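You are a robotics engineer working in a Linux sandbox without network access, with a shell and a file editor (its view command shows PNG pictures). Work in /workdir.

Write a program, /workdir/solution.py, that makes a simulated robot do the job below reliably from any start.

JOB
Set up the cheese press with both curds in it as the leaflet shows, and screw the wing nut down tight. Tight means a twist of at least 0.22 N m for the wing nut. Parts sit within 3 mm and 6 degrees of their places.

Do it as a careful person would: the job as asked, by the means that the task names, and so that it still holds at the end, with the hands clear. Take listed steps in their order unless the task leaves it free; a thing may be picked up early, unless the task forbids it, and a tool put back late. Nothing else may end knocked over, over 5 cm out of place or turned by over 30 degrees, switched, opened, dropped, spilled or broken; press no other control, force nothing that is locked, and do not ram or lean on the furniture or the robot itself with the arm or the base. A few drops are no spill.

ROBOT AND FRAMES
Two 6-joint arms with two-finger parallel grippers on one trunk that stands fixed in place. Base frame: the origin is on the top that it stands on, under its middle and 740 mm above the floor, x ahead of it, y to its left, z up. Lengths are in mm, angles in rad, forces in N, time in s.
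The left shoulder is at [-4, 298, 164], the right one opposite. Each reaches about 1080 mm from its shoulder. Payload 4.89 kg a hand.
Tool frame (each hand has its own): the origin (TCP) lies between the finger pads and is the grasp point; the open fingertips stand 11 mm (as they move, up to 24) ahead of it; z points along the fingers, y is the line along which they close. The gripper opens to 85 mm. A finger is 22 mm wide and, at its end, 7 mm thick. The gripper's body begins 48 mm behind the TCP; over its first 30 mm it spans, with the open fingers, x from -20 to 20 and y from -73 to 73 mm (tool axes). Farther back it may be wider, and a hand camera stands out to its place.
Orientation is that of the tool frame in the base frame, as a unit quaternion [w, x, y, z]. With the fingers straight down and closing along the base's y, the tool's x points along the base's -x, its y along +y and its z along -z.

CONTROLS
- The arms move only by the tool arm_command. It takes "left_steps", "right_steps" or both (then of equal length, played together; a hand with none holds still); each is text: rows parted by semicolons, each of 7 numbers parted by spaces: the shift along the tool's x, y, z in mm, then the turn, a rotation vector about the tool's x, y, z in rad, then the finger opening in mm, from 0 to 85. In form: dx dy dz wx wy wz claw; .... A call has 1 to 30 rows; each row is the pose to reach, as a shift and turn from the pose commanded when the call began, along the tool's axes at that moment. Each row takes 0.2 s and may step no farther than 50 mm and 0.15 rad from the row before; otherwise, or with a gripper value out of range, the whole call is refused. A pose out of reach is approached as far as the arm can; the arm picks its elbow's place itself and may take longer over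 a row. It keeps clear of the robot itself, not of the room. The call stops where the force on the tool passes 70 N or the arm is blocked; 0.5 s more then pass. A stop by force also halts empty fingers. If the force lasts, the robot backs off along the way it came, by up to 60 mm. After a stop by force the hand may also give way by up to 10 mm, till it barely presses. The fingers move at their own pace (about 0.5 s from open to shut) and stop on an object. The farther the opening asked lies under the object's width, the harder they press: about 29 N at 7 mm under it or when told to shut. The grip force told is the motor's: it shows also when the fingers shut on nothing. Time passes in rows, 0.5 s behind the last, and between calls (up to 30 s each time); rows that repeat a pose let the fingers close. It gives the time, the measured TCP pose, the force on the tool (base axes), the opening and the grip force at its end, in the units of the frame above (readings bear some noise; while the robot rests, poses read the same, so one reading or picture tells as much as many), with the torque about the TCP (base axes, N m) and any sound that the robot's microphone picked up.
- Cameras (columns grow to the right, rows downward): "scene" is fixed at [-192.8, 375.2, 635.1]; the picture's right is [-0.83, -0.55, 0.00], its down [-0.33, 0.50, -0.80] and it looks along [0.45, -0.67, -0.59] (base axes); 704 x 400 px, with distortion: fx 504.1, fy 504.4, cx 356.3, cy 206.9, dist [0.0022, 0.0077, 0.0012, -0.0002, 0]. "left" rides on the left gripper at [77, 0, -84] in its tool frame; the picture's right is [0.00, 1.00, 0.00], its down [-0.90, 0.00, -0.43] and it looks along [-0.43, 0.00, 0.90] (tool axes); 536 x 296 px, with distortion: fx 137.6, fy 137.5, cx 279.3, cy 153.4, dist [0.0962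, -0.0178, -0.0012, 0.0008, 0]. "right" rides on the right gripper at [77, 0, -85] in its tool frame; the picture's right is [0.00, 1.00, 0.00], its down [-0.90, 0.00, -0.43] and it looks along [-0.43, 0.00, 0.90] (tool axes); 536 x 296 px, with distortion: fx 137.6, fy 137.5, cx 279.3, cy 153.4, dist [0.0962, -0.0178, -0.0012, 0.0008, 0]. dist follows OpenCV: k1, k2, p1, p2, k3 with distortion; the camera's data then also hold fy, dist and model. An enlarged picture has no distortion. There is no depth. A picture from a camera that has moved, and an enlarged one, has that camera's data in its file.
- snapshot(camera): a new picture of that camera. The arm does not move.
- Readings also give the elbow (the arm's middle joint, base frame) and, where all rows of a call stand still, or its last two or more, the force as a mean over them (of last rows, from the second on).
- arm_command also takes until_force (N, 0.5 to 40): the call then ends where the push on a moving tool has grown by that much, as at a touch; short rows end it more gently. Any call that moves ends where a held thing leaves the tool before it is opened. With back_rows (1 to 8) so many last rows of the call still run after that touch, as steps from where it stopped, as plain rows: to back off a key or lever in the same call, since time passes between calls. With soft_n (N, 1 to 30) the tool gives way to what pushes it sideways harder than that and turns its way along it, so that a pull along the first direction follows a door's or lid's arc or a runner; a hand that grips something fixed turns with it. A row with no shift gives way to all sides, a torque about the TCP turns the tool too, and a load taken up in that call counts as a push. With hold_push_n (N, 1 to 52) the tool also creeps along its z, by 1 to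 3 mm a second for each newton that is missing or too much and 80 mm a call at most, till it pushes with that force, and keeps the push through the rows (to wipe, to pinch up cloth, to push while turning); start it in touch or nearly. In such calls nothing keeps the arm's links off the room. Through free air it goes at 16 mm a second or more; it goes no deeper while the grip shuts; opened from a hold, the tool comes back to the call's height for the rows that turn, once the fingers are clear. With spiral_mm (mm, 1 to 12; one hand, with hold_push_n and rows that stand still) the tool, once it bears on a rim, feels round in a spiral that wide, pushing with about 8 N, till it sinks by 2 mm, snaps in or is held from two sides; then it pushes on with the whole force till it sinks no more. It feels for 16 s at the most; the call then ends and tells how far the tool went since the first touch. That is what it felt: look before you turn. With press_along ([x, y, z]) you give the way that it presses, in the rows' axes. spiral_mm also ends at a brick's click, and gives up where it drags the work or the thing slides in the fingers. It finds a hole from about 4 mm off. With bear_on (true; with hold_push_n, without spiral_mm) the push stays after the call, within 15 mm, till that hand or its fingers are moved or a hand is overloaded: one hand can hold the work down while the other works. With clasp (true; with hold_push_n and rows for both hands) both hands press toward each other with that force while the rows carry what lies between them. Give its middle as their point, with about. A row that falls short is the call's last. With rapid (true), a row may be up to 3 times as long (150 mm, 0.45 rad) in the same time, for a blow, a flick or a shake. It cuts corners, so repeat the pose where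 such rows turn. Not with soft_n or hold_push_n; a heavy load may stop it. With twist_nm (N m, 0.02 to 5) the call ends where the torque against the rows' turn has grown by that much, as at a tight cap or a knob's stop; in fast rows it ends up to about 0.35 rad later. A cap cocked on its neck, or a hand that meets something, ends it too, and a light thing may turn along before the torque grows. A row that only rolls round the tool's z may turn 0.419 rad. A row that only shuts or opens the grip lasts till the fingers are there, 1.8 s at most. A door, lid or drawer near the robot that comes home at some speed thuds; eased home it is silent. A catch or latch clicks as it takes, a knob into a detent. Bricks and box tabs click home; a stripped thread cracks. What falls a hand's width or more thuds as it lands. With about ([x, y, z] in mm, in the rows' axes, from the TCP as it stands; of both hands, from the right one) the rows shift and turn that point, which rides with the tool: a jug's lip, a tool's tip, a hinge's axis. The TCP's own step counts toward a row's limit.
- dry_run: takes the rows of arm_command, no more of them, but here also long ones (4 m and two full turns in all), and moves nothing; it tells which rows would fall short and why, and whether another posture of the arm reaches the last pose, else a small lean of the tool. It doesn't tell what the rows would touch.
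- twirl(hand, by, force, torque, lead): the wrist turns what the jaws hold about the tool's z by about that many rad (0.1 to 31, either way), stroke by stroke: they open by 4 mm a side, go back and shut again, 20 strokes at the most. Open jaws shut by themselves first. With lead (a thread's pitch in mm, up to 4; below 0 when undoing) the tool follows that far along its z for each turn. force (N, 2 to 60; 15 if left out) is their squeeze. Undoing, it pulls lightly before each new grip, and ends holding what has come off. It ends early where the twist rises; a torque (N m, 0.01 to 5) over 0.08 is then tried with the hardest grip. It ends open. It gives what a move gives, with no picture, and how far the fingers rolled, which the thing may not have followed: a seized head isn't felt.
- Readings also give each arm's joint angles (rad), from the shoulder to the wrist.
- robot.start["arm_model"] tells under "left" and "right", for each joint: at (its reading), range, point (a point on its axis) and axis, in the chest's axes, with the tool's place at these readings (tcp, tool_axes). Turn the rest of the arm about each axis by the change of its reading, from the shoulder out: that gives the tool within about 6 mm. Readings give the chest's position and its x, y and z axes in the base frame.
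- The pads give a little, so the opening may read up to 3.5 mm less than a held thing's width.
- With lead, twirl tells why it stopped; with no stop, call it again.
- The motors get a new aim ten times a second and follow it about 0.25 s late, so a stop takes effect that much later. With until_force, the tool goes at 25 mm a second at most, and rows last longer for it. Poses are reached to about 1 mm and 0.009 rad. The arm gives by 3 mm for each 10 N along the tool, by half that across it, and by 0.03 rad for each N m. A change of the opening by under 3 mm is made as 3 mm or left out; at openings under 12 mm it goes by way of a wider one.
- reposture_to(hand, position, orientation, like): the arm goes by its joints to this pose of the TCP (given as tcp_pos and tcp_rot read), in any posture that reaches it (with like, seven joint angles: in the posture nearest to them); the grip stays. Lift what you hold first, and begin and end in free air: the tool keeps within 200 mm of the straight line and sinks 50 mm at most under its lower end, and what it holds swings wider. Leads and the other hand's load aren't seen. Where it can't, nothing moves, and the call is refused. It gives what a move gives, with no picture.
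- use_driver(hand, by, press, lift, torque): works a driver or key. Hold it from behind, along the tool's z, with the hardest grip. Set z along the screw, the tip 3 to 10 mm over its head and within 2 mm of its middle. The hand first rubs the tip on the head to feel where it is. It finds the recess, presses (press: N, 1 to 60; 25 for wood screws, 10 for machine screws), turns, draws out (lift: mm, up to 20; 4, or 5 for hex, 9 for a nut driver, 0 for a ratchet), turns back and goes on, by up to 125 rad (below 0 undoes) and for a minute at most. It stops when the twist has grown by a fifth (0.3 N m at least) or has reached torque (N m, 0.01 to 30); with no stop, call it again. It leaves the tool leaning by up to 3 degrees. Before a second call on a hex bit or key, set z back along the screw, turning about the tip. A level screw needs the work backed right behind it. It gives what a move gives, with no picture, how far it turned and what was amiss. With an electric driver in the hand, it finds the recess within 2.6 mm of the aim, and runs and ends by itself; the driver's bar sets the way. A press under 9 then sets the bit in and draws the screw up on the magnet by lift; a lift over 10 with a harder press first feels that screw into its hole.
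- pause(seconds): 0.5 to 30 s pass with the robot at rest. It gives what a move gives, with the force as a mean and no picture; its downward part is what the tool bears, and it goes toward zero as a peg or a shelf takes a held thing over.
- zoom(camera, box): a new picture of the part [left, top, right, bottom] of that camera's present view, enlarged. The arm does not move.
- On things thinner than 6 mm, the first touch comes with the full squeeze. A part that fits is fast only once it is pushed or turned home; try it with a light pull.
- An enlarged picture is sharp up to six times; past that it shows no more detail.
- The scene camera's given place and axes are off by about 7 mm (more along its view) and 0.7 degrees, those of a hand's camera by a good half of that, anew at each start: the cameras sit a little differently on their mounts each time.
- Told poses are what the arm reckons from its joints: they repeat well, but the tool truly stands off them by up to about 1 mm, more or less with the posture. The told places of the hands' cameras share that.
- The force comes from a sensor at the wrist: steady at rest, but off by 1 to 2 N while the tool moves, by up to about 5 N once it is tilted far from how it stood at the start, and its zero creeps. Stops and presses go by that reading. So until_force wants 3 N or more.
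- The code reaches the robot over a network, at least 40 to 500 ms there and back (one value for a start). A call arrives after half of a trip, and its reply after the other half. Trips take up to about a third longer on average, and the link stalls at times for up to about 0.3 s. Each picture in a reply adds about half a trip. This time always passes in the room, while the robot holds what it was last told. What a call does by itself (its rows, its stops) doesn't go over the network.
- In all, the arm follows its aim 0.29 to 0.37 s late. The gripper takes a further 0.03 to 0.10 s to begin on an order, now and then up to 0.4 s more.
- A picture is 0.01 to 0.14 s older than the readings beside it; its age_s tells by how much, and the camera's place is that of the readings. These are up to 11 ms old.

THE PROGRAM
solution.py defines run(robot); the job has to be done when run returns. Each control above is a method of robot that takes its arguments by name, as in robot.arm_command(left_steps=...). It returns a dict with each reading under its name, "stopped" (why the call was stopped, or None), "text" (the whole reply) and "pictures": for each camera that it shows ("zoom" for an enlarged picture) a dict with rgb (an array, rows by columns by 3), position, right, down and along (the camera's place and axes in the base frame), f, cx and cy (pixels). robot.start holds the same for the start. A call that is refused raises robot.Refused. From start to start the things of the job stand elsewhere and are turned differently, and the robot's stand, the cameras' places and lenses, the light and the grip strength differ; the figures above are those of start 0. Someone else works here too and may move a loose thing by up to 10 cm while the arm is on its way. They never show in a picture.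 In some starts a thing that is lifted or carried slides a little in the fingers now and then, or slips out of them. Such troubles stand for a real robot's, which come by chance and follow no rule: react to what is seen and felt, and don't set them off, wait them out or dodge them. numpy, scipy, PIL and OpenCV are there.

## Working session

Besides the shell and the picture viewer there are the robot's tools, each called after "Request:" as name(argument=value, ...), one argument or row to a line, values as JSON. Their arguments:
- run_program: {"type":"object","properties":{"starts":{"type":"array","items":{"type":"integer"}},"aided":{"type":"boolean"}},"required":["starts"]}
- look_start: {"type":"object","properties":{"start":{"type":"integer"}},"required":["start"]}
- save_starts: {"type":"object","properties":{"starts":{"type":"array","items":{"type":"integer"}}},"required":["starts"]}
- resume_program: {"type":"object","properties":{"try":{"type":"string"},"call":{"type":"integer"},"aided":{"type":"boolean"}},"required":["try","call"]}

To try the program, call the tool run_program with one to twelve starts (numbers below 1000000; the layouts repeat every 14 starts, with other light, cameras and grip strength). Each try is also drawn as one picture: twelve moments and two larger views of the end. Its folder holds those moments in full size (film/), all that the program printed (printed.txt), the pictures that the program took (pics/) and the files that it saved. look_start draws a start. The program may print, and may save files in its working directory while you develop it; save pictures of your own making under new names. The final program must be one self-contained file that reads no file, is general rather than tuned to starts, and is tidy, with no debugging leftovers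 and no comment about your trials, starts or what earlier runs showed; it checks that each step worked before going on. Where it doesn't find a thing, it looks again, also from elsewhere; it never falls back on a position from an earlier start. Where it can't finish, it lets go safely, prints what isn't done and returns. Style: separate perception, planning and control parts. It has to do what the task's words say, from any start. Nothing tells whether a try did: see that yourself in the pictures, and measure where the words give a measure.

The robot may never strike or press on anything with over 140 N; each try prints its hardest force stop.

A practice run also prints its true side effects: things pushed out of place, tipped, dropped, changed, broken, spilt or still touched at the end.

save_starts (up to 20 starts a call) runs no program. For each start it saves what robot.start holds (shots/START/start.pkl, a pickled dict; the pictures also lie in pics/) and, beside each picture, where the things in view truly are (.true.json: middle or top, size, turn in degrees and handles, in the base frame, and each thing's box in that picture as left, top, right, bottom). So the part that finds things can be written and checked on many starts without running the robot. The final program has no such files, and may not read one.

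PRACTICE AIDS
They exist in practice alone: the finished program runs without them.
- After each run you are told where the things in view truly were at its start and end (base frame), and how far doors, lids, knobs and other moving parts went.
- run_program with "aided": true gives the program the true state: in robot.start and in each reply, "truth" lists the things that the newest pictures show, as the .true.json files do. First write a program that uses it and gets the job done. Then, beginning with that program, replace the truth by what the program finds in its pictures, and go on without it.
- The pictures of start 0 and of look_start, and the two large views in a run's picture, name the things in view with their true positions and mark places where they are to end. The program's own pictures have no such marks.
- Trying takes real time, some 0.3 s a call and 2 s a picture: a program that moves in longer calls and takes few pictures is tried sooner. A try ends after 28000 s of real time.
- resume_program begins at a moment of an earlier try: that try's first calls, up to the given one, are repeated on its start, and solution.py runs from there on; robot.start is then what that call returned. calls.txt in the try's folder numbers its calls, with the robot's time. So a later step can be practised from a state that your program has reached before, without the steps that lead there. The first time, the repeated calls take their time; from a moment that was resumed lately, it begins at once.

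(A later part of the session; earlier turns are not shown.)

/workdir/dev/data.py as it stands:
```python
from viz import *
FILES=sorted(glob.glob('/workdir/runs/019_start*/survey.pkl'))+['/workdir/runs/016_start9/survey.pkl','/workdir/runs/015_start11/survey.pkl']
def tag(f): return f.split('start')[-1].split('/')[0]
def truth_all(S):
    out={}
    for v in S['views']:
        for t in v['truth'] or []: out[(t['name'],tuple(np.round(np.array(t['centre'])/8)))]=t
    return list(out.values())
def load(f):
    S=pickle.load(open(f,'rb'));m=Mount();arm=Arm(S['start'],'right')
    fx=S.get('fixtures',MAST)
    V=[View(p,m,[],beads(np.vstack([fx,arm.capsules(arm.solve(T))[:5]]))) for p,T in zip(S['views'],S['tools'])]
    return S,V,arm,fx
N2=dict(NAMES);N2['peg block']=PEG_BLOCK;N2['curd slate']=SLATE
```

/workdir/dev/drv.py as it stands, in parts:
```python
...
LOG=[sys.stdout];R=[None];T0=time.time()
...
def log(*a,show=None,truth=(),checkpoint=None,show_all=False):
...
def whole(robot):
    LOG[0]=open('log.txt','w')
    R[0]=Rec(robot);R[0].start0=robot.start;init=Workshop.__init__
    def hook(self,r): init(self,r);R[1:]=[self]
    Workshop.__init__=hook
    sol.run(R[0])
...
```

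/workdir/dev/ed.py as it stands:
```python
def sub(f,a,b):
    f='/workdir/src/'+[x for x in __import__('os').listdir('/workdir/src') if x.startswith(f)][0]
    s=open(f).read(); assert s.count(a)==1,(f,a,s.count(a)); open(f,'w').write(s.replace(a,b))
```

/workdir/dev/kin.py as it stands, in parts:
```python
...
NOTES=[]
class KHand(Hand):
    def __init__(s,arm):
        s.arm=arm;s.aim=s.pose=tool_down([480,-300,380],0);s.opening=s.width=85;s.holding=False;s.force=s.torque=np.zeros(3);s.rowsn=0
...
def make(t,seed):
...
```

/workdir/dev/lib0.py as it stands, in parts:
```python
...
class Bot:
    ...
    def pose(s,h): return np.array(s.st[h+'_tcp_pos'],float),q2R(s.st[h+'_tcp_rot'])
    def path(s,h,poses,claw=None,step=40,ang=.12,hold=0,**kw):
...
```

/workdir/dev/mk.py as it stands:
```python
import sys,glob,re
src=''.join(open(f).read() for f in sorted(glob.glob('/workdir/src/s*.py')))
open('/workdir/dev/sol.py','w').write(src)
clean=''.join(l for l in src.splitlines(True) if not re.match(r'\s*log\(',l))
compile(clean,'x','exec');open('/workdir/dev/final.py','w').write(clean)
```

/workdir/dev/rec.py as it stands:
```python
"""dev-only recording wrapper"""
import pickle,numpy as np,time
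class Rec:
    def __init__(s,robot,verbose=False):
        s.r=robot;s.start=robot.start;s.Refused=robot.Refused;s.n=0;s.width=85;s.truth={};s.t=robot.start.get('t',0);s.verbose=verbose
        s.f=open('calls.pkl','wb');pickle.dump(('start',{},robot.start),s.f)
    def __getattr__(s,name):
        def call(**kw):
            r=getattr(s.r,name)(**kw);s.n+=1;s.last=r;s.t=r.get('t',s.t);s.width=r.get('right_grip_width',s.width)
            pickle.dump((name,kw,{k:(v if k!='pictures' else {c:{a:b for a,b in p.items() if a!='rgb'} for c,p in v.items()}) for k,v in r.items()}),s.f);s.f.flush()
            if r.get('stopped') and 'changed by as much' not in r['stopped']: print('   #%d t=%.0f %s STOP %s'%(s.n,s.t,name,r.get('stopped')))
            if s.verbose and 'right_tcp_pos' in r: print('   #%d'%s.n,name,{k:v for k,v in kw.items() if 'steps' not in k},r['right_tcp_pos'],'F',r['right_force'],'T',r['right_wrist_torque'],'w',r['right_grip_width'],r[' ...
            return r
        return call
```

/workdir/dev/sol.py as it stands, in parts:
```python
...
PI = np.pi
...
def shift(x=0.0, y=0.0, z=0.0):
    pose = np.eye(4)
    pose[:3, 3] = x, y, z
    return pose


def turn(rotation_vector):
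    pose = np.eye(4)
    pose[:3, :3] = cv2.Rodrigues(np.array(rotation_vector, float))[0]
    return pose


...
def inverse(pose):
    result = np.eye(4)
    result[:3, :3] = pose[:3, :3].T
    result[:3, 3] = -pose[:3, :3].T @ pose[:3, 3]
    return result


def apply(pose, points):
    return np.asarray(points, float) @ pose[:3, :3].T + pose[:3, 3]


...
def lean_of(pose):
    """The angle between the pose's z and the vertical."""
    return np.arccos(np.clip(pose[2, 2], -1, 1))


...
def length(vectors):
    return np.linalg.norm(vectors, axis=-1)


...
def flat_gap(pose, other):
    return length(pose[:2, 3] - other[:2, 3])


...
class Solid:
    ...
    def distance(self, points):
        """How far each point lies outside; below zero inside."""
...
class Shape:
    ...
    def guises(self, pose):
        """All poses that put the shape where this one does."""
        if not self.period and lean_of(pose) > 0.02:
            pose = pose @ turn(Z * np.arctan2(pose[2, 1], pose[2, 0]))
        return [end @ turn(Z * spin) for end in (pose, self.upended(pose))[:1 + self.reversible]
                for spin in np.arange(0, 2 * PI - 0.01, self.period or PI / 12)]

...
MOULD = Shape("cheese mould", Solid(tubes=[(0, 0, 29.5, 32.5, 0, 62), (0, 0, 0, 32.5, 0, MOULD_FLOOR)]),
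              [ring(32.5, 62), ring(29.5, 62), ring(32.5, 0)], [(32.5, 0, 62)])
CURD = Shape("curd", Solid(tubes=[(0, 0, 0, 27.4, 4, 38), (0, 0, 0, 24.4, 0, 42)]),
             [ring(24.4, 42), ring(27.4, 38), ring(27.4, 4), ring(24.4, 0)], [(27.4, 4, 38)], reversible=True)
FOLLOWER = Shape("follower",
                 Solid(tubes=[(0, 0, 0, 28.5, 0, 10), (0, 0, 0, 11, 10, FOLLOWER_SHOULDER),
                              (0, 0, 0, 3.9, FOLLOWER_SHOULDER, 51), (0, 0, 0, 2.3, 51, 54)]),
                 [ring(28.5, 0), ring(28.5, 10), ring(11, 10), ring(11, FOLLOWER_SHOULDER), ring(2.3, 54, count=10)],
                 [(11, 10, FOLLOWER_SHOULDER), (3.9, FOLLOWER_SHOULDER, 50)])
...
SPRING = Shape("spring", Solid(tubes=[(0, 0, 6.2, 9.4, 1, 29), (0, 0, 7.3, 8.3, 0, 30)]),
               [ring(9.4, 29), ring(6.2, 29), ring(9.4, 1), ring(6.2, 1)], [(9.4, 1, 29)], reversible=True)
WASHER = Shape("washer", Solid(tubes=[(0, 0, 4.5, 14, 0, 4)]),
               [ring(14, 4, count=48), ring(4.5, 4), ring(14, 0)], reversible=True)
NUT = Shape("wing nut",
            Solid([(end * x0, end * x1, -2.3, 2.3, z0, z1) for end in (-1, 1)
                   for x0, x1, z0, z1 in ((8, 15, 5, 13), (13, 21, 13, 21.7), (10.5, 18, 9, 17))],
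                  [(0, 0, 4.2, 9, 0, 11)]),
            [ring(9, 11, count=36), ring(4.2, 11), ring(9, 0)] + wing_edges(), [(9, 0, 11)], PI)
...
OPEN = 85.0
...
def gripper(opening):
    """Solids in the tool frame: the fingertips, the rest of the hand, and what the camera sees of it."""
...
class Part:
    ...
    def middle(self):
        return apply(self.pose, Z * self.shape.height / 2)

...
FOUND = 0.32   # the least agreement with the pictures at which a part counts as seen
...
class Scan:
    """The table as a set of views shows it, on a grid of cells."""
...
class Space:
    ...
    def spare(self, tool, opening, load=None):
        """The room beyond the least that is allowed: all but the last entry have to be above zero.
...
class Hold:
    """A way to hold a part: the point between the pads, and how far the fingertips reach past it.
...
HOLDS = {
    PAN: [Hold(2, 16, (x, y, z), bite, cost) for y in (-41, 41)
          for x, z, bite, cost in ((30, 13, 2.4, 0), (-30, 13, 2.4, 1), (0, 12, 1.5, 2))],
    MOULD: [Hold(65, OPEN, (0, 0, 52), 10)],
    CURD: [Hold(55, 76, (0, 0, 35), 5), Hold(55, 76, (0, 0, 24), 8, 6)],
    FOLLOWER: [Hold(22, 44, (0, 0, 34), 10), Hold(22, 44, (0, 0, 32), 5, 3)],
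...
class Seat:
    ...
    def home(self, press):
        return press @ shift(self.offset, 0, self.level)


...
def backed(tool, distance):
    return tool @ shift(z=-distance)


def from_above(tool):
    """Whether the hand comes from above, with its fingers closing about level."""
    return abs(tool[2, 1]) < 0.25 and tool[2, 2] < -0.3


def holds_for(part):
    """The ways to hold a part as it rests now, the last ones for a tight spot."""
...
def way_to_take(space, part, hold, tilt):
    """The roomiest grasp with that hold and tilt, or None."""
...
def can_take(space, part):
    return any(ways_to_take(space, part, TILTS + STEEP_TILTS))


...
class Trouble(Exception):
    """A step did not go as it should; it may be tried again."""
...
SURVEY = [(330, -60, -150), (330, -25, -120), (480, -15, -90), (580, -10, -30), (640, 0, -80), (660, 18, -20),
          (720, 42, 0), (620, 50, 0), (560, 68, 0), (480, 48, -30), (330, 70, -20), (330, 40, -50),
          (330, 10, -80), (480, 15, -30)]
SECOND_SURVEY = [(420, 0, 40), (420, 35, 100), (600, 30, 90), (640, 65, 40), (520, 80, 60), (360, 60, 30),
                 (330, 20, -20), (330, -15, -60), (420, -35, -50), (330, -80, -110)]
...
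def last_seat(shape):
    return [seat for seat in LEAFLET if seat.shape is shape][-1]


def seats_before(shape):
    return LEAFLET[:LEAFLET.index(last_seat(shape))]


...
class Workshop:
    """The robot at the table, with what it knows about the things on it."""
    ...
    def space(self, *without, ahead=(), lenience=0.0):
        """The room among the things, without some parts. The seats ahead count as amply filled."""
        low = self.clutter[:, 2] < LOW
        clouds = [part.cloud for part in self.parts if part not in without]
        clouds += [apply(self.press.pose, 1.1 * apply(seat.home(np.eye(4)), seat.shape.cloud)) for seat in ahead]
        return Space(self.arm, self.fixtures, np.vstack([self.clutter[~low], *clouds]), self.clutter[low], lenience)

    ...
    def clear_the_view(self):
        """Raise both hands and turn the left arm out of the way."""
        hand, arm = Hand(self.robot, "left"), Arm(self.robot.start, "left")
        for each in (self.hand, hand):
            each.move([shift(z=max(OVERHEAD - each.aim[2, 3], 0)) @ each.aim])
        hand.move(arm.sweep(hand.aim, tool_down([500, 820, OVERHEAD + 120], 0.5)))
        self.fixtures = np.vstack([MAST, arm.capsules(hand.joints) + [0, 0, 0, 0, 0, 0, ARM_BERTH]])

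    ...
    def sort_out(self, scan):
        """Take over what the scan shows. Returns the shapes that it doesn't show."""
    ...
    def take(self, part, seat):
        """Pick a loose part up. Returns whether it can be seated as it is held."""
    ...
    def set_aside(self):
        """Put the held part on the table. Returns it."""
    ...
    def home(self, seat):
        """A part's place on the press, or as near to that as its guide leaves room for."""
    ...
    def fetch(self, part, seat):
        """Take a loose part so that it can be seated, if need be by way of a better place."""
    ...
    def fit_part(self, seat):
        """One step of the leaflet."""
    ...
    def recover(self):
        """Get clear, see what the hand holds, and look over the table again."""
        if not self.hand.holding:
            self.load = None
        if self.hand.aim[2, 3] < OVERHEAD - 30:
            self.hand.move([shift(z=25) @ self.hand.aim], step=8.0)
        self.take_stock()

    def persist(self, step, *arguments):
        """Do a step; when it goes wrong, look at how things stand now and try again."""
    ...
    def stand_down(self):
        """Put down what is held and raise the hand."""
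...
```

```bash
cd /workdir/dev; cat > e34.py <<'E'
from ed import sub
sub('s1b','''    def __init__(self, views, table):
        self.views, self.table = views, table
''','''    def __init__(self, views, table, least=FOUND):
        self.views, self.table, self.least = views, table, least
''')
sub('s1b','if merit > FOUND and all(','if merit > self.least and all(')
sub('s4','''        for stations in (SURVEY, SECOND_SURVEY):
''','''        for stations, least in ((SURVEY, FOUND), (SECOND_SURVEY, 0.8 * FOUND)):
''')
sub('s4','self.sort_out(Scan(self.overview, self.table))','self.sort_out(Scan(self.overview, self.table, least))')
E
python3 e34.py; python3 mk.py
cat > u12.py <<'E'
"""tipped parts at random places: does the planner right and seat them?"""
from kin import *
rs=np.random.default_rng(int(sys.argv[1]));TAGS='28 29 30 31 32 33 34 35 36 38 40 41 9 11'.split()
KINDS=dict(nutA=(NUT,X*2.12,0),nutB=(NUT,X*PI/2,0),nutR=(NUT,X*PI/2,.33),curd=(CURD,Y*PI/2,0),mould=(MOULD,Y*PI/2,0),inv=(MOULD,Y*PI,0),foll=(FOLLOWER,Y*2.046,0),spring=(SPRING,Y*PI/2,0))
for kind in sys.argv[3:]:
  for n in range(int(sys.argv[2])):
    shape,fall,roll=KINDS[kind];t=rs.choice(TAGS);w=make(t,0);seat=last_seat(shape)
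    for s in seats_before(shape):
        w.built[s]=Part(s.shape,s.home(w.press.pose));w.loose.remove(next(p for p in w.loose if p.shape is s.shape))
    p=next(p for p in w.loose if p.shape is shape);other=cKDTree(np.vstack([w.clutter]+[q.cloud for q in w.parts if q is not p])[:,:2]);a=p.pose[:3,3].copy()
    for _ in range(500):
        xy=a+(w.press.pose[:3,3]-a)*rs.uniform(0,1)+rs.normal(size=3)*40;T=turn(Z*rs.uniform(0,2*PI))@turn(fall)@turn(Z*roll*rs.choice([-1,1]));q=Part(shape,T)
        T=shift(xy[0]-q.middle[0],xy[1]-q.middle[1],-q.underside)@T;c=apply(T,shape.cloud)[:,:2]
        if other.query(c)[0].min()>6 and length(c-[60,-420]).min()>80 and length(c).min()>60: break
    p.pose=T;NOTES.clear();t0=time.time();res='ok';at=p.middle.round()[:2];gap=other.query(c)[0].min()
    try: w.fit_part(seat)
    except Trouble as e: res='FAIL %s'%e
    print(kind,t,at,'gap %.0f foot %.0f'%(gap,length(at-[60,-420])),res,'%.0fs'%(time.time()-t0),'|',' ; '.join(re.sub(r'grasp [a-z ]*Hold\(.*bite=([\d.]+), cost=([\d.]+), aside=([-\d.]+).*?\)',r'b\1 c\2 a\3',re.sub(r'\[.*\]','',n)) for n in NOTES),flush=True)
E
export OMP_NUM_THREADS=1; (timeout 560 python3 u12.py 1 10 nutA nutR > o1.txt 2>&1 &) ; timeout 560 python3 u12.py 2 6 curd mould inv nutB > o2.txt 2>&1; sleep 1; cat o1.txt o2.txt | cut -c1-230
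```

```text
nutA 34 [ 305. -387.] gap 51 foot 247 ok 8s | b3 c2 a8) 71.62 6.39 False ; skim ; aside  29.76
nutA 33 [ 236. -411.] gap 130 foot 176 ok 7s | b3 c2 a8) 71.62 6.38 False ; skim ; aside  29.76
nutA 29 [ 214. -305.] gap 75 foot 192 FAIL the hand can't get at the wing nut 0s | 
nutA 38 [ 212. -412.] gap 84 foot 152 ok 24s | b3 c2 a8) 89.95 6.58 False ; skim ; aside  90.00 ; b5.5 c0 a5.5) 45.84 3.24 False ; skim ; aside  0.00
nutA 33 [ 291. -250.] gap 20 foot 287 ok 15s | b3 c2 a-8) 114.59 7.29 False ; skim ; aside  90.00 ; b5.5 c0 a5.5) 45.84 3.17 False ; skim ; aside  0.00
nutA 33 [ 253. -358.] gap 92 foot 203 ok 50s | b3 c2 a-8) 137.51 8.07 False ; skim ; aside  90.00 ; b5.5 c0 a-5.5) 54.43 3.36 False ; skim ; aside  0.00
nutA 38 [ 187. -473.] gap 118 foot 138 ok 7s | b3 c2 a8) 71.62 6.24 False ; skim ; aside  29.76
nutA 41 [ 486. -391.] gap 11 foot 427 FAIL the hand can't get at the wing nut 1s | 
nutA 31 [ 470. -248.] gap 32 foot 445 FAIL the hand can't get at the wing nut 2s | 
nutA 9 [ 453. -471.] gap 46 foot 396 ok 12s | b3 c2 a8) 114.59 7.04 False ; skim ; aside  90.00 ; b5.5 c0 a5.5) 45.84 3.22 False ; skim ; aside  0.00
nutR 11 [ 283. -262.] gap 67 foot 273 ok 8s | b5.5 c0 a5.5) 71.62 3.84 False ; skim ; aside  29.76
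nutR 29 [ 225. -419.] gap 134 foot 165 ok 5s | b5.5 c0 a5.5) 37.24 3.30 False ; skim ; aside  0.00
nutR 11 [ 306. -281.] gap 47 foot 283 ok 18s | b5.5 c0 a5.5) 89.95 3.97 False ; aside  90.00 ; b5.5 c0 a5.5) 45.84 3.28 False ; skim ; aside  0.00
nutR 38 [ 163. -366.] gap 145 foot 116 FAIL the hand can't get at the wing nut 0s | 
nutR 34 [ 337. -355.] gap 19 foot 285 ok 4s | b5.5 c0 a5.5) 45.84 4.10 False ; skim ; aside  0.00
nutR 33 [ 230. -442.] gap 160 foot 171 ok 4s | b5.5 c0 a5.5) 37.24 3.10 False ; skim ; aside  0.00
nutR 38 [ 242. -428.] gap 61 foot 182 ok 10s | b5.5 c0 a5.5) 114.59 5.35 False ; skim ; aside  90.00 ; b5.5 c0 a5.5) 37.24 3.12 False ; skim ; aside  0.00
nutR 33 [ 237. -545.] gap 214 foot 217 ok 4s | b5.5 c0 a5.5) 37.24 3.10 False ; skim ; aside  0.00
nutR 34 [ 282. -501.] gap 136 foot 236 ok 10s | b5.5 c0 a5.5) 114.59 5.09 False ; skim ; aside  90.00 ; b5.5 c0 a5.5) 45.84 3.13 False ; skim ; aside  0.00
nutR 41 [ 478. -429.] gap 21 foot 418 ok 6s | b3 c2 a8) 45.84 7.28 False ; aside  0.00
curd 41 [554.  15.] gap 11 foot 658 FAIL the hand can't get at the curd 1s | 
curd 30 [530.  68.] gap 40 foot 678 FAIL the hand can't get at the curd 1s | 
curd 36 [278. -87.] gap 27 foot 398 ok 5s | b8 c0.0 a0.0 45.84 3.42 False ; aside  0.00
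curd 34 [310. 137.] gap 30 foot 611 ok 21s | b8 c0.0 a0.0 71.62 3.01 False ; aside  36.96
curd 31 [329. 102.] gap 16 foot 587 ok 13s | b8 c0.0 a0.0 71.62 3.05 False ; aside  36.96
curd 35 [420. -26.] gap 18 foot 534 ok 6s | b8 c0.0 a0.0 54.43 2.96 False ; aside  0.00
mould 30 [245.  36.] gap 35 foot 492 ok 5s | b10 c2 a0.0 54.43 4.85 False ; aside  0.00
mould 32 [ 272. -340.] gap 34 foot 227 ok 11s | b10 c0.0 a0.0 71.62 3.55 False ; aside  34.76
mould 34 [ 198. -177.] gap 44 foot 279 ok 13s | b10 c0.0 a0.0 89.95 3.56 False ; aside  34.76
mould 29 [372.  84.] gap 16 foot 593 ok 5s | b10 c0.0 a0.0 89.95 3.64 False ; aside  34.76
mould 35 [ 257. -241.] gap 18 foot 266 ok 6s | b10 c0.0 a0.0 89.95 4.40 False ; aside  34.76
mould 36 [226. -14.] gap 54 foot 439 ok 5s | b10 c0.0 a0.0 45.84 2.70 True
inv 35 [ 207. -344.] gap 50 foot 165 ok 10s | b10 c2 a0.0 137.51 7.60 False ; aside  90.00 ; b10 c0.0 a0.0 45.84 2.89 True
inv 30 [274.  -8.] gap 14 foot 464 ok 17s | b10 c2 a0.0 137.51 7.58 False ; aside  90.00 ; b10 c0.0 a0.0 45.84 2.50 True
inv 30 [242. -28.] gap 46 foot 432 ok 18s | b10 c2 a0.0 137.51 7.58 False ; aside  90.00 ; b10 c0.0 a0.0 45.84 2.50 True
inv 28 [179. -64.] gap 43 foot 375 ok 10s | b10 c2 a0.0 137.51 7.58 False ; aside  90.00 ; b10 c0.0 a0.0 54.43 2.90 True
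inv 34 [ 279. -197.] gap 24 foot 313 ok 18s | b10 c2 a0.0 137.51 7.64 False ; aside  90.00 ; b10 c0.0 a0.0 45.84 2.56 True
inv 9 [256. 115.] gap 54 foot 570 ok 10s | b10 c2 a0.0 137.51 7.69 False ; aside  90.00 ; b10 c0.0 a0.0 54.43 3.17 True
nutB 30 [ 465. -221.] gap 17 foot 451 FAIL the hand can't get at the wing nut 4s | 
nutB 40 [ 265. -432.] gap 93 foot 205 ok 13s | b3.5 c2 a2) 114.59 8.16 False ; skim ; aside  90.00 ; b5.5 c0 a5.5) 45.84 3.25 False ; skim ; aside  0.00
nutB 36 [ 306. -298.] gap 31 foot 275 ok 4s | b5.5 c0 a5.5) 45.84 4.07 False ; skim ; aside  0.00
nutB 28 [ 231. -252.] gap 98 foot 240 ok 8s | b5.5 c0 a5.5) 71.62 3.50 False ; skim ; aside  29.76
nutB 32 [ 280. -442.] gap 45 foot 221 ok 10s | b5.5 c0 a5.5) 71.62 4.07 False ; skim ; aside  29.76
nutB 34 [ 304. -369.] gap 59 foot 249 ok 4s | b5.5 c0 a-5.5) 89.95 4.64 False ; aside  29.76
```

```bash
cd /workdir/dev; cat > u13.py <<'E'
"""coverage of can_take for tipped parts, and why not"""
from kin import *
np.set_printoptions(precision=0,suppress=True,linewidth=200)
rs=np.random.default_rng(int(sys.argv[1]));TAGS='28 29 30 31 32 33 34 35 36 38 40 41 9 11'.split()
KINDS=dict(nutA=(NUT,X*2.12,0),nutB=(NUT,X*PI/2,0),nutR=(NUT,X*PI/2,.33),curd=(CURD,Y*PI/2,0),mould=(MOULD,Y*PI/2,0),inv=(MOULD,Y*PI,0),foll=(FOLLOWER,Y*2.046,0),spring=(SPRING,Y*PI/2,0))
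for kind in sys.argv[3:]:
  ok=0
  for n in range(int(sys.argv[2])):
    shape,fall,roll=KINDS[kind];t=rs.choice(TAGS);w=make(t,0);seat=last_seat(shape)
    for s in seats_before(shape):
        w.built[s]=Part(s.shape,s.home(w.press.pose));w.loose.remove(next(p for p in w.loose if p.shape is s.shape))
    p=next(p for p in w.loose if p.shape is shape);other=cKDTree(np.vstack([w.clutter]+[q.cloud for q in w.parts if q is not p])[:,:2]);a=p.pose[:3,3].copy()
    for _ in range(500):
        xy=a+(w.press.pose[:3,3]-a)*rs.uniform(0,1)+rs.normal(size=3)*25;T=turn(Z*rs.uniform(0,2*PI))@turn(fall)@turn(Z*roll*rs.choice([-1,1]));q=Part(shape,T)
        T=shift(xy[0]-q.middle[0],xy[1]-q.middle[1],-q.underside)@T;c=apply(T,shape.cloud)[:,:2]
        if other.query(c)[0].min()>3 and length(c-[60,-420]).min()>80 and length(c).min()>60: break
    p.pose=T;at=p.middle.round()[:2];gap=other.query(c)[0].min();sp=w.space(p)
    if can_take(sp,p): ok+=1;continue
    R_=[]
    for hold in holds_for(p):
      for tilt in TILTS+STEEP_TILTS:
        grip=hold.tool(tilt);own=apply(inverse(grip),p.shape.cloud);o=min(solid.distance(own).min() for solid in gripper(round(hold.opening)))
        for pose in p.shape.guises(p.pose):
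            tool=pose@grip
            if from_above(tool) and o>=.5:
                s=np.minimum(sp.spare(tool,hold.opening),sp.spare(backed(tool,STANDOFF),hold.opening));s[2]=min(s[2],sp.spare(tool,hold.width)[2]);R_.append((s[:-1].min(),tilt,s))
    print(kind,t,at,'gap %.0f foot %.0f press %.0f'%(gap,length(at-[60,-420]),length(at-w.press.pose[:2,3])),*max(R_,key=lambda r:r[0])[1:],flush=True)
  print(kind,ok,'of',sys.argv[2],flush=True)
E
export OMP_NUM_THREADS=1; (timeout 560 python3 u13.py 1 60 nutA nutR > o1.txt 2>&1 &) ; timeout 560 python3 u13.py 2 40 curd mould foll spring > o2.txt 2>&1; sleep 20; cat o1.txt o2.txt | cut -c1-230
```

```text
nutA 31 [ 416. -199.] gap 6 foot 419 press 76 2.0 [ -4. -10.  -1.  40. 177. 174.  30.  30.]
nutA 31 [ 433. -236.] gap 24 foot 416 press 101 -2.4 [ 13.  -2.  -1.   7. 192. 172.  30.  30.]
nutA 32 [ 169. -503.] gap 161 foot 137 press 259 -0.95 [-100. -100. -100. -100. -100. -100. -100. -100.]
nutA 35 [ 256. -482.] gap 37 foot 206 press 225 -1.57 [ 17.  26.   1.  69.  -1. 188.  30.  30.]
nutA 31 [ 484. -279.] gap 11 foot 447 press 166 -2.4 [  9. -13.  -3.  27. 172. 173.  30.  -2.]
nutA 28 [ 303. -214.] gap 11 foot 319 press 89 -2.4 [ -3.  -4.  -1.  46.  75. 179.  30.  30.]
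nutA 30 [ 272. -232.] gap 21 foot 283 press 123 -2.4 [  5.  -1.  -3.  58.  75. 176.  30.  30.]
nutA 36 [ 221. -417.] gap 53 foot 161 press 277 1.25 [ 25. -10. -11.  21.  11. 262.  30.  -4.]
nutA 9 [ 486. -310.] gap 8 foot 440 press 176 -2.4 [  6.  -5.  -3.  43. 143. 172.  30.  -1.]
nutA 36 [ 307. -277.] gap 24 foot 285 press 118 -2.4 [  4.  -2.  -2.  53.  43. 175.  30.  30.]
nutA 36 [ 323. -301.] gap 19 foot 289 press 123 -2.0 [  4.   2.  -1.  57.  19. 173.  30.  30.]
nutA 29 [ 330. -312.] gap 8 foot 291 press 133 2.0 [ -1.   3.  -1.  46.  48. 144.  30.  30.]
nutA 28 [ 139. -312.] gap 195 foot 134 press 278 -0.95 [-100. -100. -100. -100. -100. -100. -100. -100.]
nutA 29 [ 259. -362.] gap 76 foot 207 press 214 2.4 [29. 26. -2. 84. -2. 50. 30. 30.]
nutA 38 [ 211. -447.] gap 92 foot 153 press 280 2.4 [29. 26. -3. 83. -6. 64. 30. 30.]
nutA 32 [ 266. -458.] gap 63 foot 209 press 152 -1.25 [ 29.  26. -10.  33.  -9. 296.  30.  30.]
nutA 31 [ 418. -228.] gap 10 foot 406 press 84 -2.0 [  0.   0.  -1.  40. 168. 173.  30.  30.]
nutA 33 [ 355. -309.] gap 12 foot 315 press 137 -2.0 [  1.   3.  -0.  45.  33. 144.  30.  30.]
nutA 38 [ 239. -435.] gap 64 foot 180 press 252 2.4 [29. 25. -3. 83. -9. 96. 30. 30.]
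nutA 11 [ 324. -211.] gap 17 foot 337 press 93 -2.0 [  4.  -6.  -1.  55.  42. 172.  30.  30.]
nutA 40 of 60
nutR 41 [ 492. -455.] gap 9 foot 433 press 290 0.8 [ 22.  -2.  -2.  20.  96. 173.  30.  -2.]
nutR 33 [ 203. -416.] gap 160 foot 143 press 306 0.45 [ 29.  26. -15. -15. -23.  48.  30.  30.]
nutR 30 [ 272. -270.] gap 14 foot 260 press 140 1.57 [ -3.  -2.   5.  48.  18. 173.  30.  30.]
nutR 35 [ 257. -495.] gap 36 foot 211 press 236 2.4 [ 25.  26.  -8.  35.  -7. 293.  30.  30.]
nutR 32 [ 174. -498.] gap 154 foot 138 press 252 -2.4 [ 29.  26.  -7.  31. -38. 324.  30.  30.]
nutR 30 [ 185. -281.] gap 108 foot 187 press 222 0.8 [ 29.   4.   5.  -2.  24. 175.  30.  30.]
nutR 54 of 60
curd 41 [543.  11.] gap 7 foot 647 press 213 0.8 [ -4. -12.  14.  -1. 186. 154.  30.  -3.]
curd 38 [566.  20.] gap 70 foot 671 press 312 1.57 [ 29.  -3.  19. -25. 260. 174.  30.  30.]
curd 38 [545. -46.] gap 4 foot 612 press 245 -2.0 [ -4. -13.  15. -10. 206. 180.  30.  -1.]
curd 28 [580.  81.] gap 62 foot 722 press 332 1.25 [ 29.  -6.  16. -18. 260. 152.  30.  29.]
curd 36 of 40
mould 32 [  99. -303.] gap 108 foot 123 press 309 -2.4 [ 29.  26.  18.  52. -42. 174.  30.  30.]
mould 39 of 40
foll 31 [ 244. -303.] gap 12 foot 218 press 144 -1.25 [ -4.  -9.  -0.  43.  63. 194.  30.  30.]
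foll 31 [ 238. -359.] gap 31 foot 188 press 193 0.8 [-100. -100. -100. -100. -100. -100. -100. -100.]
foll 11 [ 313. -240.] gap 17 foot 310 press 114 1.25 [ 17.   9.  -0.  42.   1. 161.  30.  30.]
foll 38 [ 106. -270.] gap 203 foot 157 press 307 -0.95 [ 29.  26. -42.  -2. -14. 116.  30.  30.]
foll 30 [ 340. -321.] gap 10 foot 297 press 139 2.0 [ -3.  -2.   5.  81.  80. 161.  30.  30.]
foll 11 [ 263. -341.] gap 7 foot 218 press 217 2.0 [ 29.  26.   5.  87. -18.  39.  30.  30.]
foll 40 [ 169. -361.] gap 88 foot 124 press 266 0.8 [-100. -100. -100. -100. -100. -100. -100. -100.]
foll 32 [ 262. -476.] gap 49 foot 210 press 165 2.0 [ 29.  26.   5.  52. -40.  28.  30.  30.]
foll 34 [ 125. -283.] gap 177 foot 152 press 281 0.8 [-100. -100. -100. -100. -100. -100. -100. -100.]
foll 31 of 40
spring 32 [ 402. -516.] gap 3 foot 355 press 134 1.25 [ -3.  -3.   6.  51.  35. 189.  30.  30.]
spring 35 [ 482. -202.] gap 13 foot 475 press 142 -0.8 [ 19.  -0.  -0.  15. 189. 166.  30.   8.]
spring 40 [ 446. -151.] gap 5 foot 470 press 84 1.25 [ -3.  -4.   6.  11. 231. 178.  30.  18.]
spring 32 [ 413. -515.] gap 4 foot 366 press 134 2.0 [ -2.   4.   5.  59.  34. 209.  30.  30.]
spring 36 [ 477. -104.] gap 19 foot 523 press 128 0.65 [ -1.   4.  -1.  25. 249. 117.  30.   5.]
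spring 40 [ 449. -155.] gap 8 foot 471 press 85 1.25 [ -2.  -6.   6.  10. 231. 178.  30.  16.]
spring 33 [ 366. -302.] gap 7 foot 328 press 127 -1.25 [ -4. -10.   6.  42.  -3. 161.  30.  30.]
spring 31 [ 439. -141.] gap 22 foot 471 press 113 1.57 [ 20.  -3.   1.  37. 179. 176.  30.  30.]
spring 28 [ 318. -230.] gap 7 foot 320 press 81 -1.25 [ -3. -10.   6.  52.   5. 135.  30.  30.]
spring 36 [ 466. -102.] gap 4 foot 516 press 123 1.57 [ -4.  -8.   6.  33. 207. 179.  30.   9.]
spring 28 [ 309. -190.] gap 11 foot 339 press 80 -1.57 [ -3. -12.   1.  27.  80. 176.  30.  30.]
spring 36 [474. -84.] gap 11 foot 533 press 143 -2.4 [ -3.  -3.   2.  -2. 199.  80.  30.  17.]
spring 29 [ 295. -297.] gap 10 foot 265 press 141 -1.57 [ -1.   6.   6.  44.  19. 160.  30.  30.]
spring 34 [493. -82.] gap 9 foot 549 press 150 1.25 [ 10.  -5.   6.   9. 186. 183.  30.  13.]
spring 29 [ 278. -276.] gap 8 foot 261 press 141 0.65 [ -3.  -6.   1.  27. 134. 119.  30.  30.]
spring 25 of 40
```

```bash
cd /workdir/dev; cat > stress.py <<'E'
"""practice only: lay parts on their sides (or the washer on the table) before their step"""
from drv import *
import drv
def lay(w,seat,rs,invert=False,spot=None):
    shape=seat.shape;part=min((p for p in w.loose if p.shape is shape),key=lambda p:flat_gap(p.pose,w.press.pose));space=w.space(part)
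    if shape is WASHER:
        w.take(part,seat);w.set_aside();return
    tilts=list(rs.permutation([.65,-.65]))+[.8,-.8,.45,-.45]
    holds={NUT:[Hold(43,58,(0,0,16),3,heading=PI/2)],CURD:[Hold(55,76,(0,0,21),8)]}.get(shape,HOLDS[shape])
    if invert: holds=[Hold(65,OPEN,(0,0,14),10)];tilts=[2.3,-2.3,2.1,-2.1]
    if not any(way_to_take(space,part,h,t) for t in tilts for h in holds) and not invert:
        w.fetch(part,seat);part=w.set_aside();space=w.space(part)
    keep=sol.choose_grasp,sol.ways_to_rest,sol.is_handy
    def choose(space,part,*a): return next(filter(None,(way_to_take(space,part,h,t) for t in tilts for h in holds)),None),False
    def ways(part,grip):
        for angle in ((PI-.05,PI-.3) if invert else (rs.uniform(1.2,1.7) if shape is NUT else 1.5,1.45,1.3,1.15)):
            lean=min([turn(s*grip[:3,1]*angle) for s in(-1,1)],key=lambda l:(l@grip)[2,2]);t=Part(shape,turn(Z*rs.uniform(0,2*PI))@lean)
            yield shift(*-t.middle[:2],-t.underside)@t.pose,2*PI
    try:
        sol.choose_grasp=choose;w.take(part,seat)
        sol.ways_to_rest,sol.is_handy=ways,lambda *a:True;w.set_aside()
    finally: sol.choose_grasp,sol.ways_to_rest,sol.is_handy=keep
def stress(robot,shapes,seed):
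    rs=np.random.default_rng(seed);todo=list(shapes);orig=Workshop.fit_part
    def fit_part(w,seat):
        if seat.shape in todo and not w.load and any(p.shape is seat.shape for p in w.loose):
            todo.remove(seat.shape);log('aside','HARNESS lays',seat.shape.name);lay(w,seat,rs);w.recover()
        return orig(w,seat)
    Workshop.fit_part=fit_part;whole(robot)
def lab(robot,shapes,seed):
    rs=np.random.default_rng(seed);LOG[0]=open('log.txt','w');R[0]=Rec(robot);R[0].start0=robot.start;w=Workshop(R[0]);R[1:]=[w]
    w.clear_the_view();w.persist(w.calibrate_camera)
    def right(seat):
        if not w.load:
            parts=[p for p in w.loose if p.shape is seat.shape]
            if not parts: raise Trouble('not found')
            w.fetch(min(parts,key=lambda p:(not p.tipped,flat_gap(p.pose,w.press.pose))),seat)
        w.set_aside()
    for shape in shapes:
        inv=shape=='inv';shape=MOULD if inv else shape;seat=last_seat(shape)
        try:
            log('aside','HARNESS lays',shape.name);lay(w,seat,rs)
            if inv: w.recover();w.loose=[p for p in w.loose if p.shape is not MOULD or p.tipped]+[];lay(w,seat,rs,True)
        except (Trouble,ValueError) as e: print('harness trouble',e)
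        w.recover();log('aside','LIES',[(p.middle.round().tolist(),round(np.degrees(lean_of(p.pose))),round(np.degrees(np.arcsin(p.pose[2,0])))) for p in w.loose if p.shape is shape])
        try: w.persist(right,seat);print('RIGHTED',shape.name,'#',R[0].n)
        except Trouble as e: print('FAILED',shape.name,e);break
    w.stand_down()
E
cat > ../solution.py <<'E'
import sys,os; sys.path.insert(0,'/workdir/dev')
from stress import *
def run(robot):
    n=int(os.getcwd().split('start')[-1]);sets={2:(NUT,)*5+(WASHER,),5:(CURD,CURD,MOULD,'inv',NUT,NUT)}
    lab(robot,sets[n],n)
E
```

```text
(no output)
```

Request:
run_program(
  starts=[2,5],
  aided=true,
)

```text
start 2: the program ran to its end; ended at 895 s after 333 calls; force stops 0; side effects: none; picture: runs/032_start2/film.png
truly, at the start (base frame, mm): press base middle [387.0, -189.0, 90.0], turned -106.0 degrees; whey pan middle [127.0, -206.0, 8.0], turned 69.0 degrees; cheese mould middle [139.0, 99.0, 31.0], turned -142.0 degrees; curd middle [360.0, 90.0, 21.0], turned -12.0 degrees; cheese mould middle [251.0, 35.0, 31.0], turned 47.0 degrees; curd middle [509.0, 93.0, 21.0], turned -140.0 degrees; follower middle [293.0, -358.0, 27.0], turned -90.0 degrees; crossbar middle [337.0, -443.0, 8.0], turned 15.0 degrees; spring middle [467.0, -418.0, 15.0], turned 7.0 degrees; washer middle [444.0, -361.0, 22.0], turned -96.0 degrees; wing nut middle [227.0, -263.0, 11.0], turned 86.0 degrees; airlock middle [423.0, 215.0, 43.0], turned -90.0 degrees; airlock middle [368.0, 215.0, 43.0], turned -90.0 degrees; airlock middle [313.0, 215.0, 43.0], turned -90.0 degrees; cheese pressing frame leaflet middle [604.0, -239.0, 133.0], turned -89.0 degrees; curd slate middle [398.0, -7.0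, 4.0], turned -90.0 degrees
truly, at the end (base frame, mm): press base middle [387.0, -189.0, 90.0], turned -106.0 degrees; whey pan middle [127.0, -206.0, 8.0], turned 69.0 degrees; cheese mould middle [139.0, 99.0, 31.0], turned -142.0 degrees; curd middle [360.0, 90.0, 21.0], turned -12.0 degrees; follower middle [179.0, -370.0, 27.0], turned 103.0 degrees; cheese mould middle [251.0, 35.0, 31.0], turned 47.0 degrees; curd middle [509.0, 93.0, 21.0], turned -140.0 degrees; follower middle [293.0, -358.0, 27.0], turned -90.0 degrees; crossbar middle [337.0, -443.0, 8.0], turned 15.0 degrees; spring middle [467.0, -418.0, 15.0], turned 7.0 degrees; washer middle [444.0, -361.0, 22.0], turned -96.0 degrees; wing nut middle [257.0, -195.0, 9.0], turned 75.0 degrees; curd slate middle [398.0, -7.0, 4.0], turned -90.0 degrees; peg block middle [418.0, -358.0, 13.0], turned -6.0 degrees; cheese pressing frame leaflet middle [604.0, -239.0, 133.0], turned -89.0 degrees; airlock middle [313.0, 215.0, 43.0], turned -90.0 degrees
[#43] aside HARNESS lays wing nut
[#53] aside [ 258.67 -190.5    11.06] 77.31
[#88] aside LIES [([261.0, -173.0, 8.0], 118, 0)]
Trouble: the hand can't get at the wing nut.
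[#92] trouble
[#134] aside [ 260.   -190.85   11.27] 90.00
[#154] slid [3.12 0.37 0.83] [-7.48  2.48  0.11] 0.60
   #155 t=419 arm_command STOP stopped in row 4 (right hand): the held thing left the tool; the commanded pose is now the measured one
[#155] no grip [-0.43 -0.09 14.67] 35.60 0.30
Trouble: the part slipped out of the fingers.
[#157] trouble
[#198] no grip [0.16 0.46 2.6 ] 33.80 4.90
Trouble: the wing nut is not where it was.
[#200] trouble
   #241 t=650 arm_command STOP stopped in row 2 (right hand): the held thing left the tool; the commanded pose is now the measured one
[#242] no grip [0.64 0.73 1.99] 34.90 10.70
Trouble: the wing nut is not where it was.
[#244] trouble
[#288] slid [2.74 0.29 1.64] [ 7.55 -2.7   0.08] 0.59
   #289 t=775 arm_command STOP stopped in row 3 (right hand): the held thing left the tool; the commanded pose is now the measured one
[#289] no grip [ 0.02  0.02 11.33] 35.30 0.10
Trouble: the part slipped out of the fingers.
[#291] trouble
[#330] no grip [ 0.31  0.03 -0.18] 35.30 0.00
Trouble: the wing nut is not where it was.
[#332] trouble
FAILED wing nut too many attempts went wrong

start 5: the program ran to its end; ended at 947 s after 404 calls; force stops 0; side effects: none; picture: runs/032_start5/film.png
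truly, at the start (base frame, mm): press base middle [396.0, -180.0, 90.0], turned -101.0 degrees; whey pan middle [180.0, -189.0, 8.0], turned 161.0 degrees; cheese mould middle [184.0, 4.0, 31.0], turned -21.0 degrees; curd middle [445.0, 111.0, 21.0], turned 100.0 degrees; follower middle [270.0, -346.0, 27.0], turned 1.0 degrees; cheese mould middle [182.0, 109.0, 31.0], turned 72.0 degrees; curd middle [366.0, 8.0, 29.0], turned 6.0 degrees; follower middle [182.0, -347.0, 27.0], turned -8.0 degrees; crossbar middle [329.0, -432.0, 8.0], turned -5.0 degrees; spring middle [350.0, -327.0, 15.0], turned 135.0 degrees; washer middle [460.0, -366.0, 22.0], turned -109.0 degrees; wing nut middle [208.0, -471.0, 11.0], turned -31.0 degrees; airlock middle [423.0, 215.0, 43.0], turned -90.0 degrees; cider flagons leaflet middle [612.0, 385.0, 133.0], turned -90.0 degrees; cheese pressing frame leaflet middle [606.0, -222.0, 133.0], turned -90.0 degrees; peg block middle [436.0, -357.0, 13.0], turned -19.0 degrees
truly, at the end (base frame, mm): press base middle [396.0, -180.0, 90.0], turned -101.0 degrees; whey pan middle [180.0, -189.0, 8.0], turned 161.0 degrees; cheese mould middle [184.0, 4.0, 31.0], turned -21.0 degrees; curd middle [445.0, 111.0, 21.0], turned 100.0 degrees; follower middle [270.0, -346.0, 27.0], turned 1.0 degrees; cheese mould middle [182.0, 109.0, 31.0], turned 72.0 degrees; curd middle [311.0, -127.0, 32.0], turned 45.0 degrees; follower middle [182.0, -347.0, 27.0], turned -8.0 degrees; crossbar middle [329.0, -432.0, 8.0], turned -5.0 degrees; spring middle [350.0, -327.0, 15.0], turned 135.0 degrees; washer middle [460.0, -366.0, 22.0], turned -109.0 degrees; wing nut middle [208.0, -471.0, 11.0], turned -31.0 degrees; curd slate middle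 [398.0, -7.0, 4.0], turned -90.0 degrees; cheese pressing frame leaflet middle [606.0, -222.0, 133.0], turned -90.0 degrees; peg block middle [436.0, -357.0, 13.0], turned -19.0 degrees; airlock middle [313.0, 215.0, 43.0], turned -90.0 degrees
[#43] aside HARNESS lays curd
[#53] aside [ 300.67 -103.42   29.46] 85.94
[#55] slid [-1.08  0.23 -1.05] [-0.21 -9.53  0.08] 0.71
[#55] aside [ 300.45 -104.53   32.43] 94.06
[#92] aside LIES [([444.0, 111.0, 21.0], 0, 0), ([278.0, -101.0, 28.0], 90, -90)]
[#103] slid [-1.71  0.03 -1.2 ] [ -0.1  -28.36   0.09] 0.70
[#103] aside [286.33 -89.07  17.11] 36.96
   #104 t=240 arm_command STOP stopped in row 15 (right hand): the held thing left the tool; the commanded pose is now the measured one
Trouble: the curd is not between the fingers.
[#107] trouble
   #146 t=339 arm_command STOP stopped in row 4 (right hand): the held thing left the tool; the commanded pose is now the measured one
[#149] slid [ 0.34  0.05 -1.73] [ -0.08 -17.05  -0.01] 0.69
[#149] aside [286.29 -89.05  17.11] 36.96
[#167] aside [ 280.  -100.     2.5] 0.00
RIGHTED curd # 175
[#175] aside HARNESS lays curd
[#185] aside [ 300.95 -100.1    29.46] 85.94
[#187] slid [ 0.55 -0.28  0.85] [ 0.06 -2.62 -0.03] 0.72
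[#222] aside LIES [([444.0, 111.0, 21.0], 0, 0), ([279.0, -99.0, 27.0], 90, -90)]
   #231 t=512 arm_command STOP stopped in row 4 (right hand): the held thing left the tool; the commanded pose is now the measured one
[#234] slid [-2.9   0.06 -3.14] [  0.17 -38.34  -0.05] 0.64
[#234] aside [286.28 -89.04  17.11] 36.96
[#237] slid [ 7.24 -0.06  2.82] [0.02 4.96 0.  ] 0.12
Trouble: the curd is not between the fingers.
[#237] trouble
Trouble: the curd is not where it was.
[#271] trouble
Trouble: the curd is not where it was.
[#304] trouble
Trouble: the curd is not where it was.
[#337] trouble
Trouble: the curd is not where it was.
[#370] trouble
Trouble: the curd is not where it was.
[#403] trouble
FAILED curd too many attempts went wrong
```

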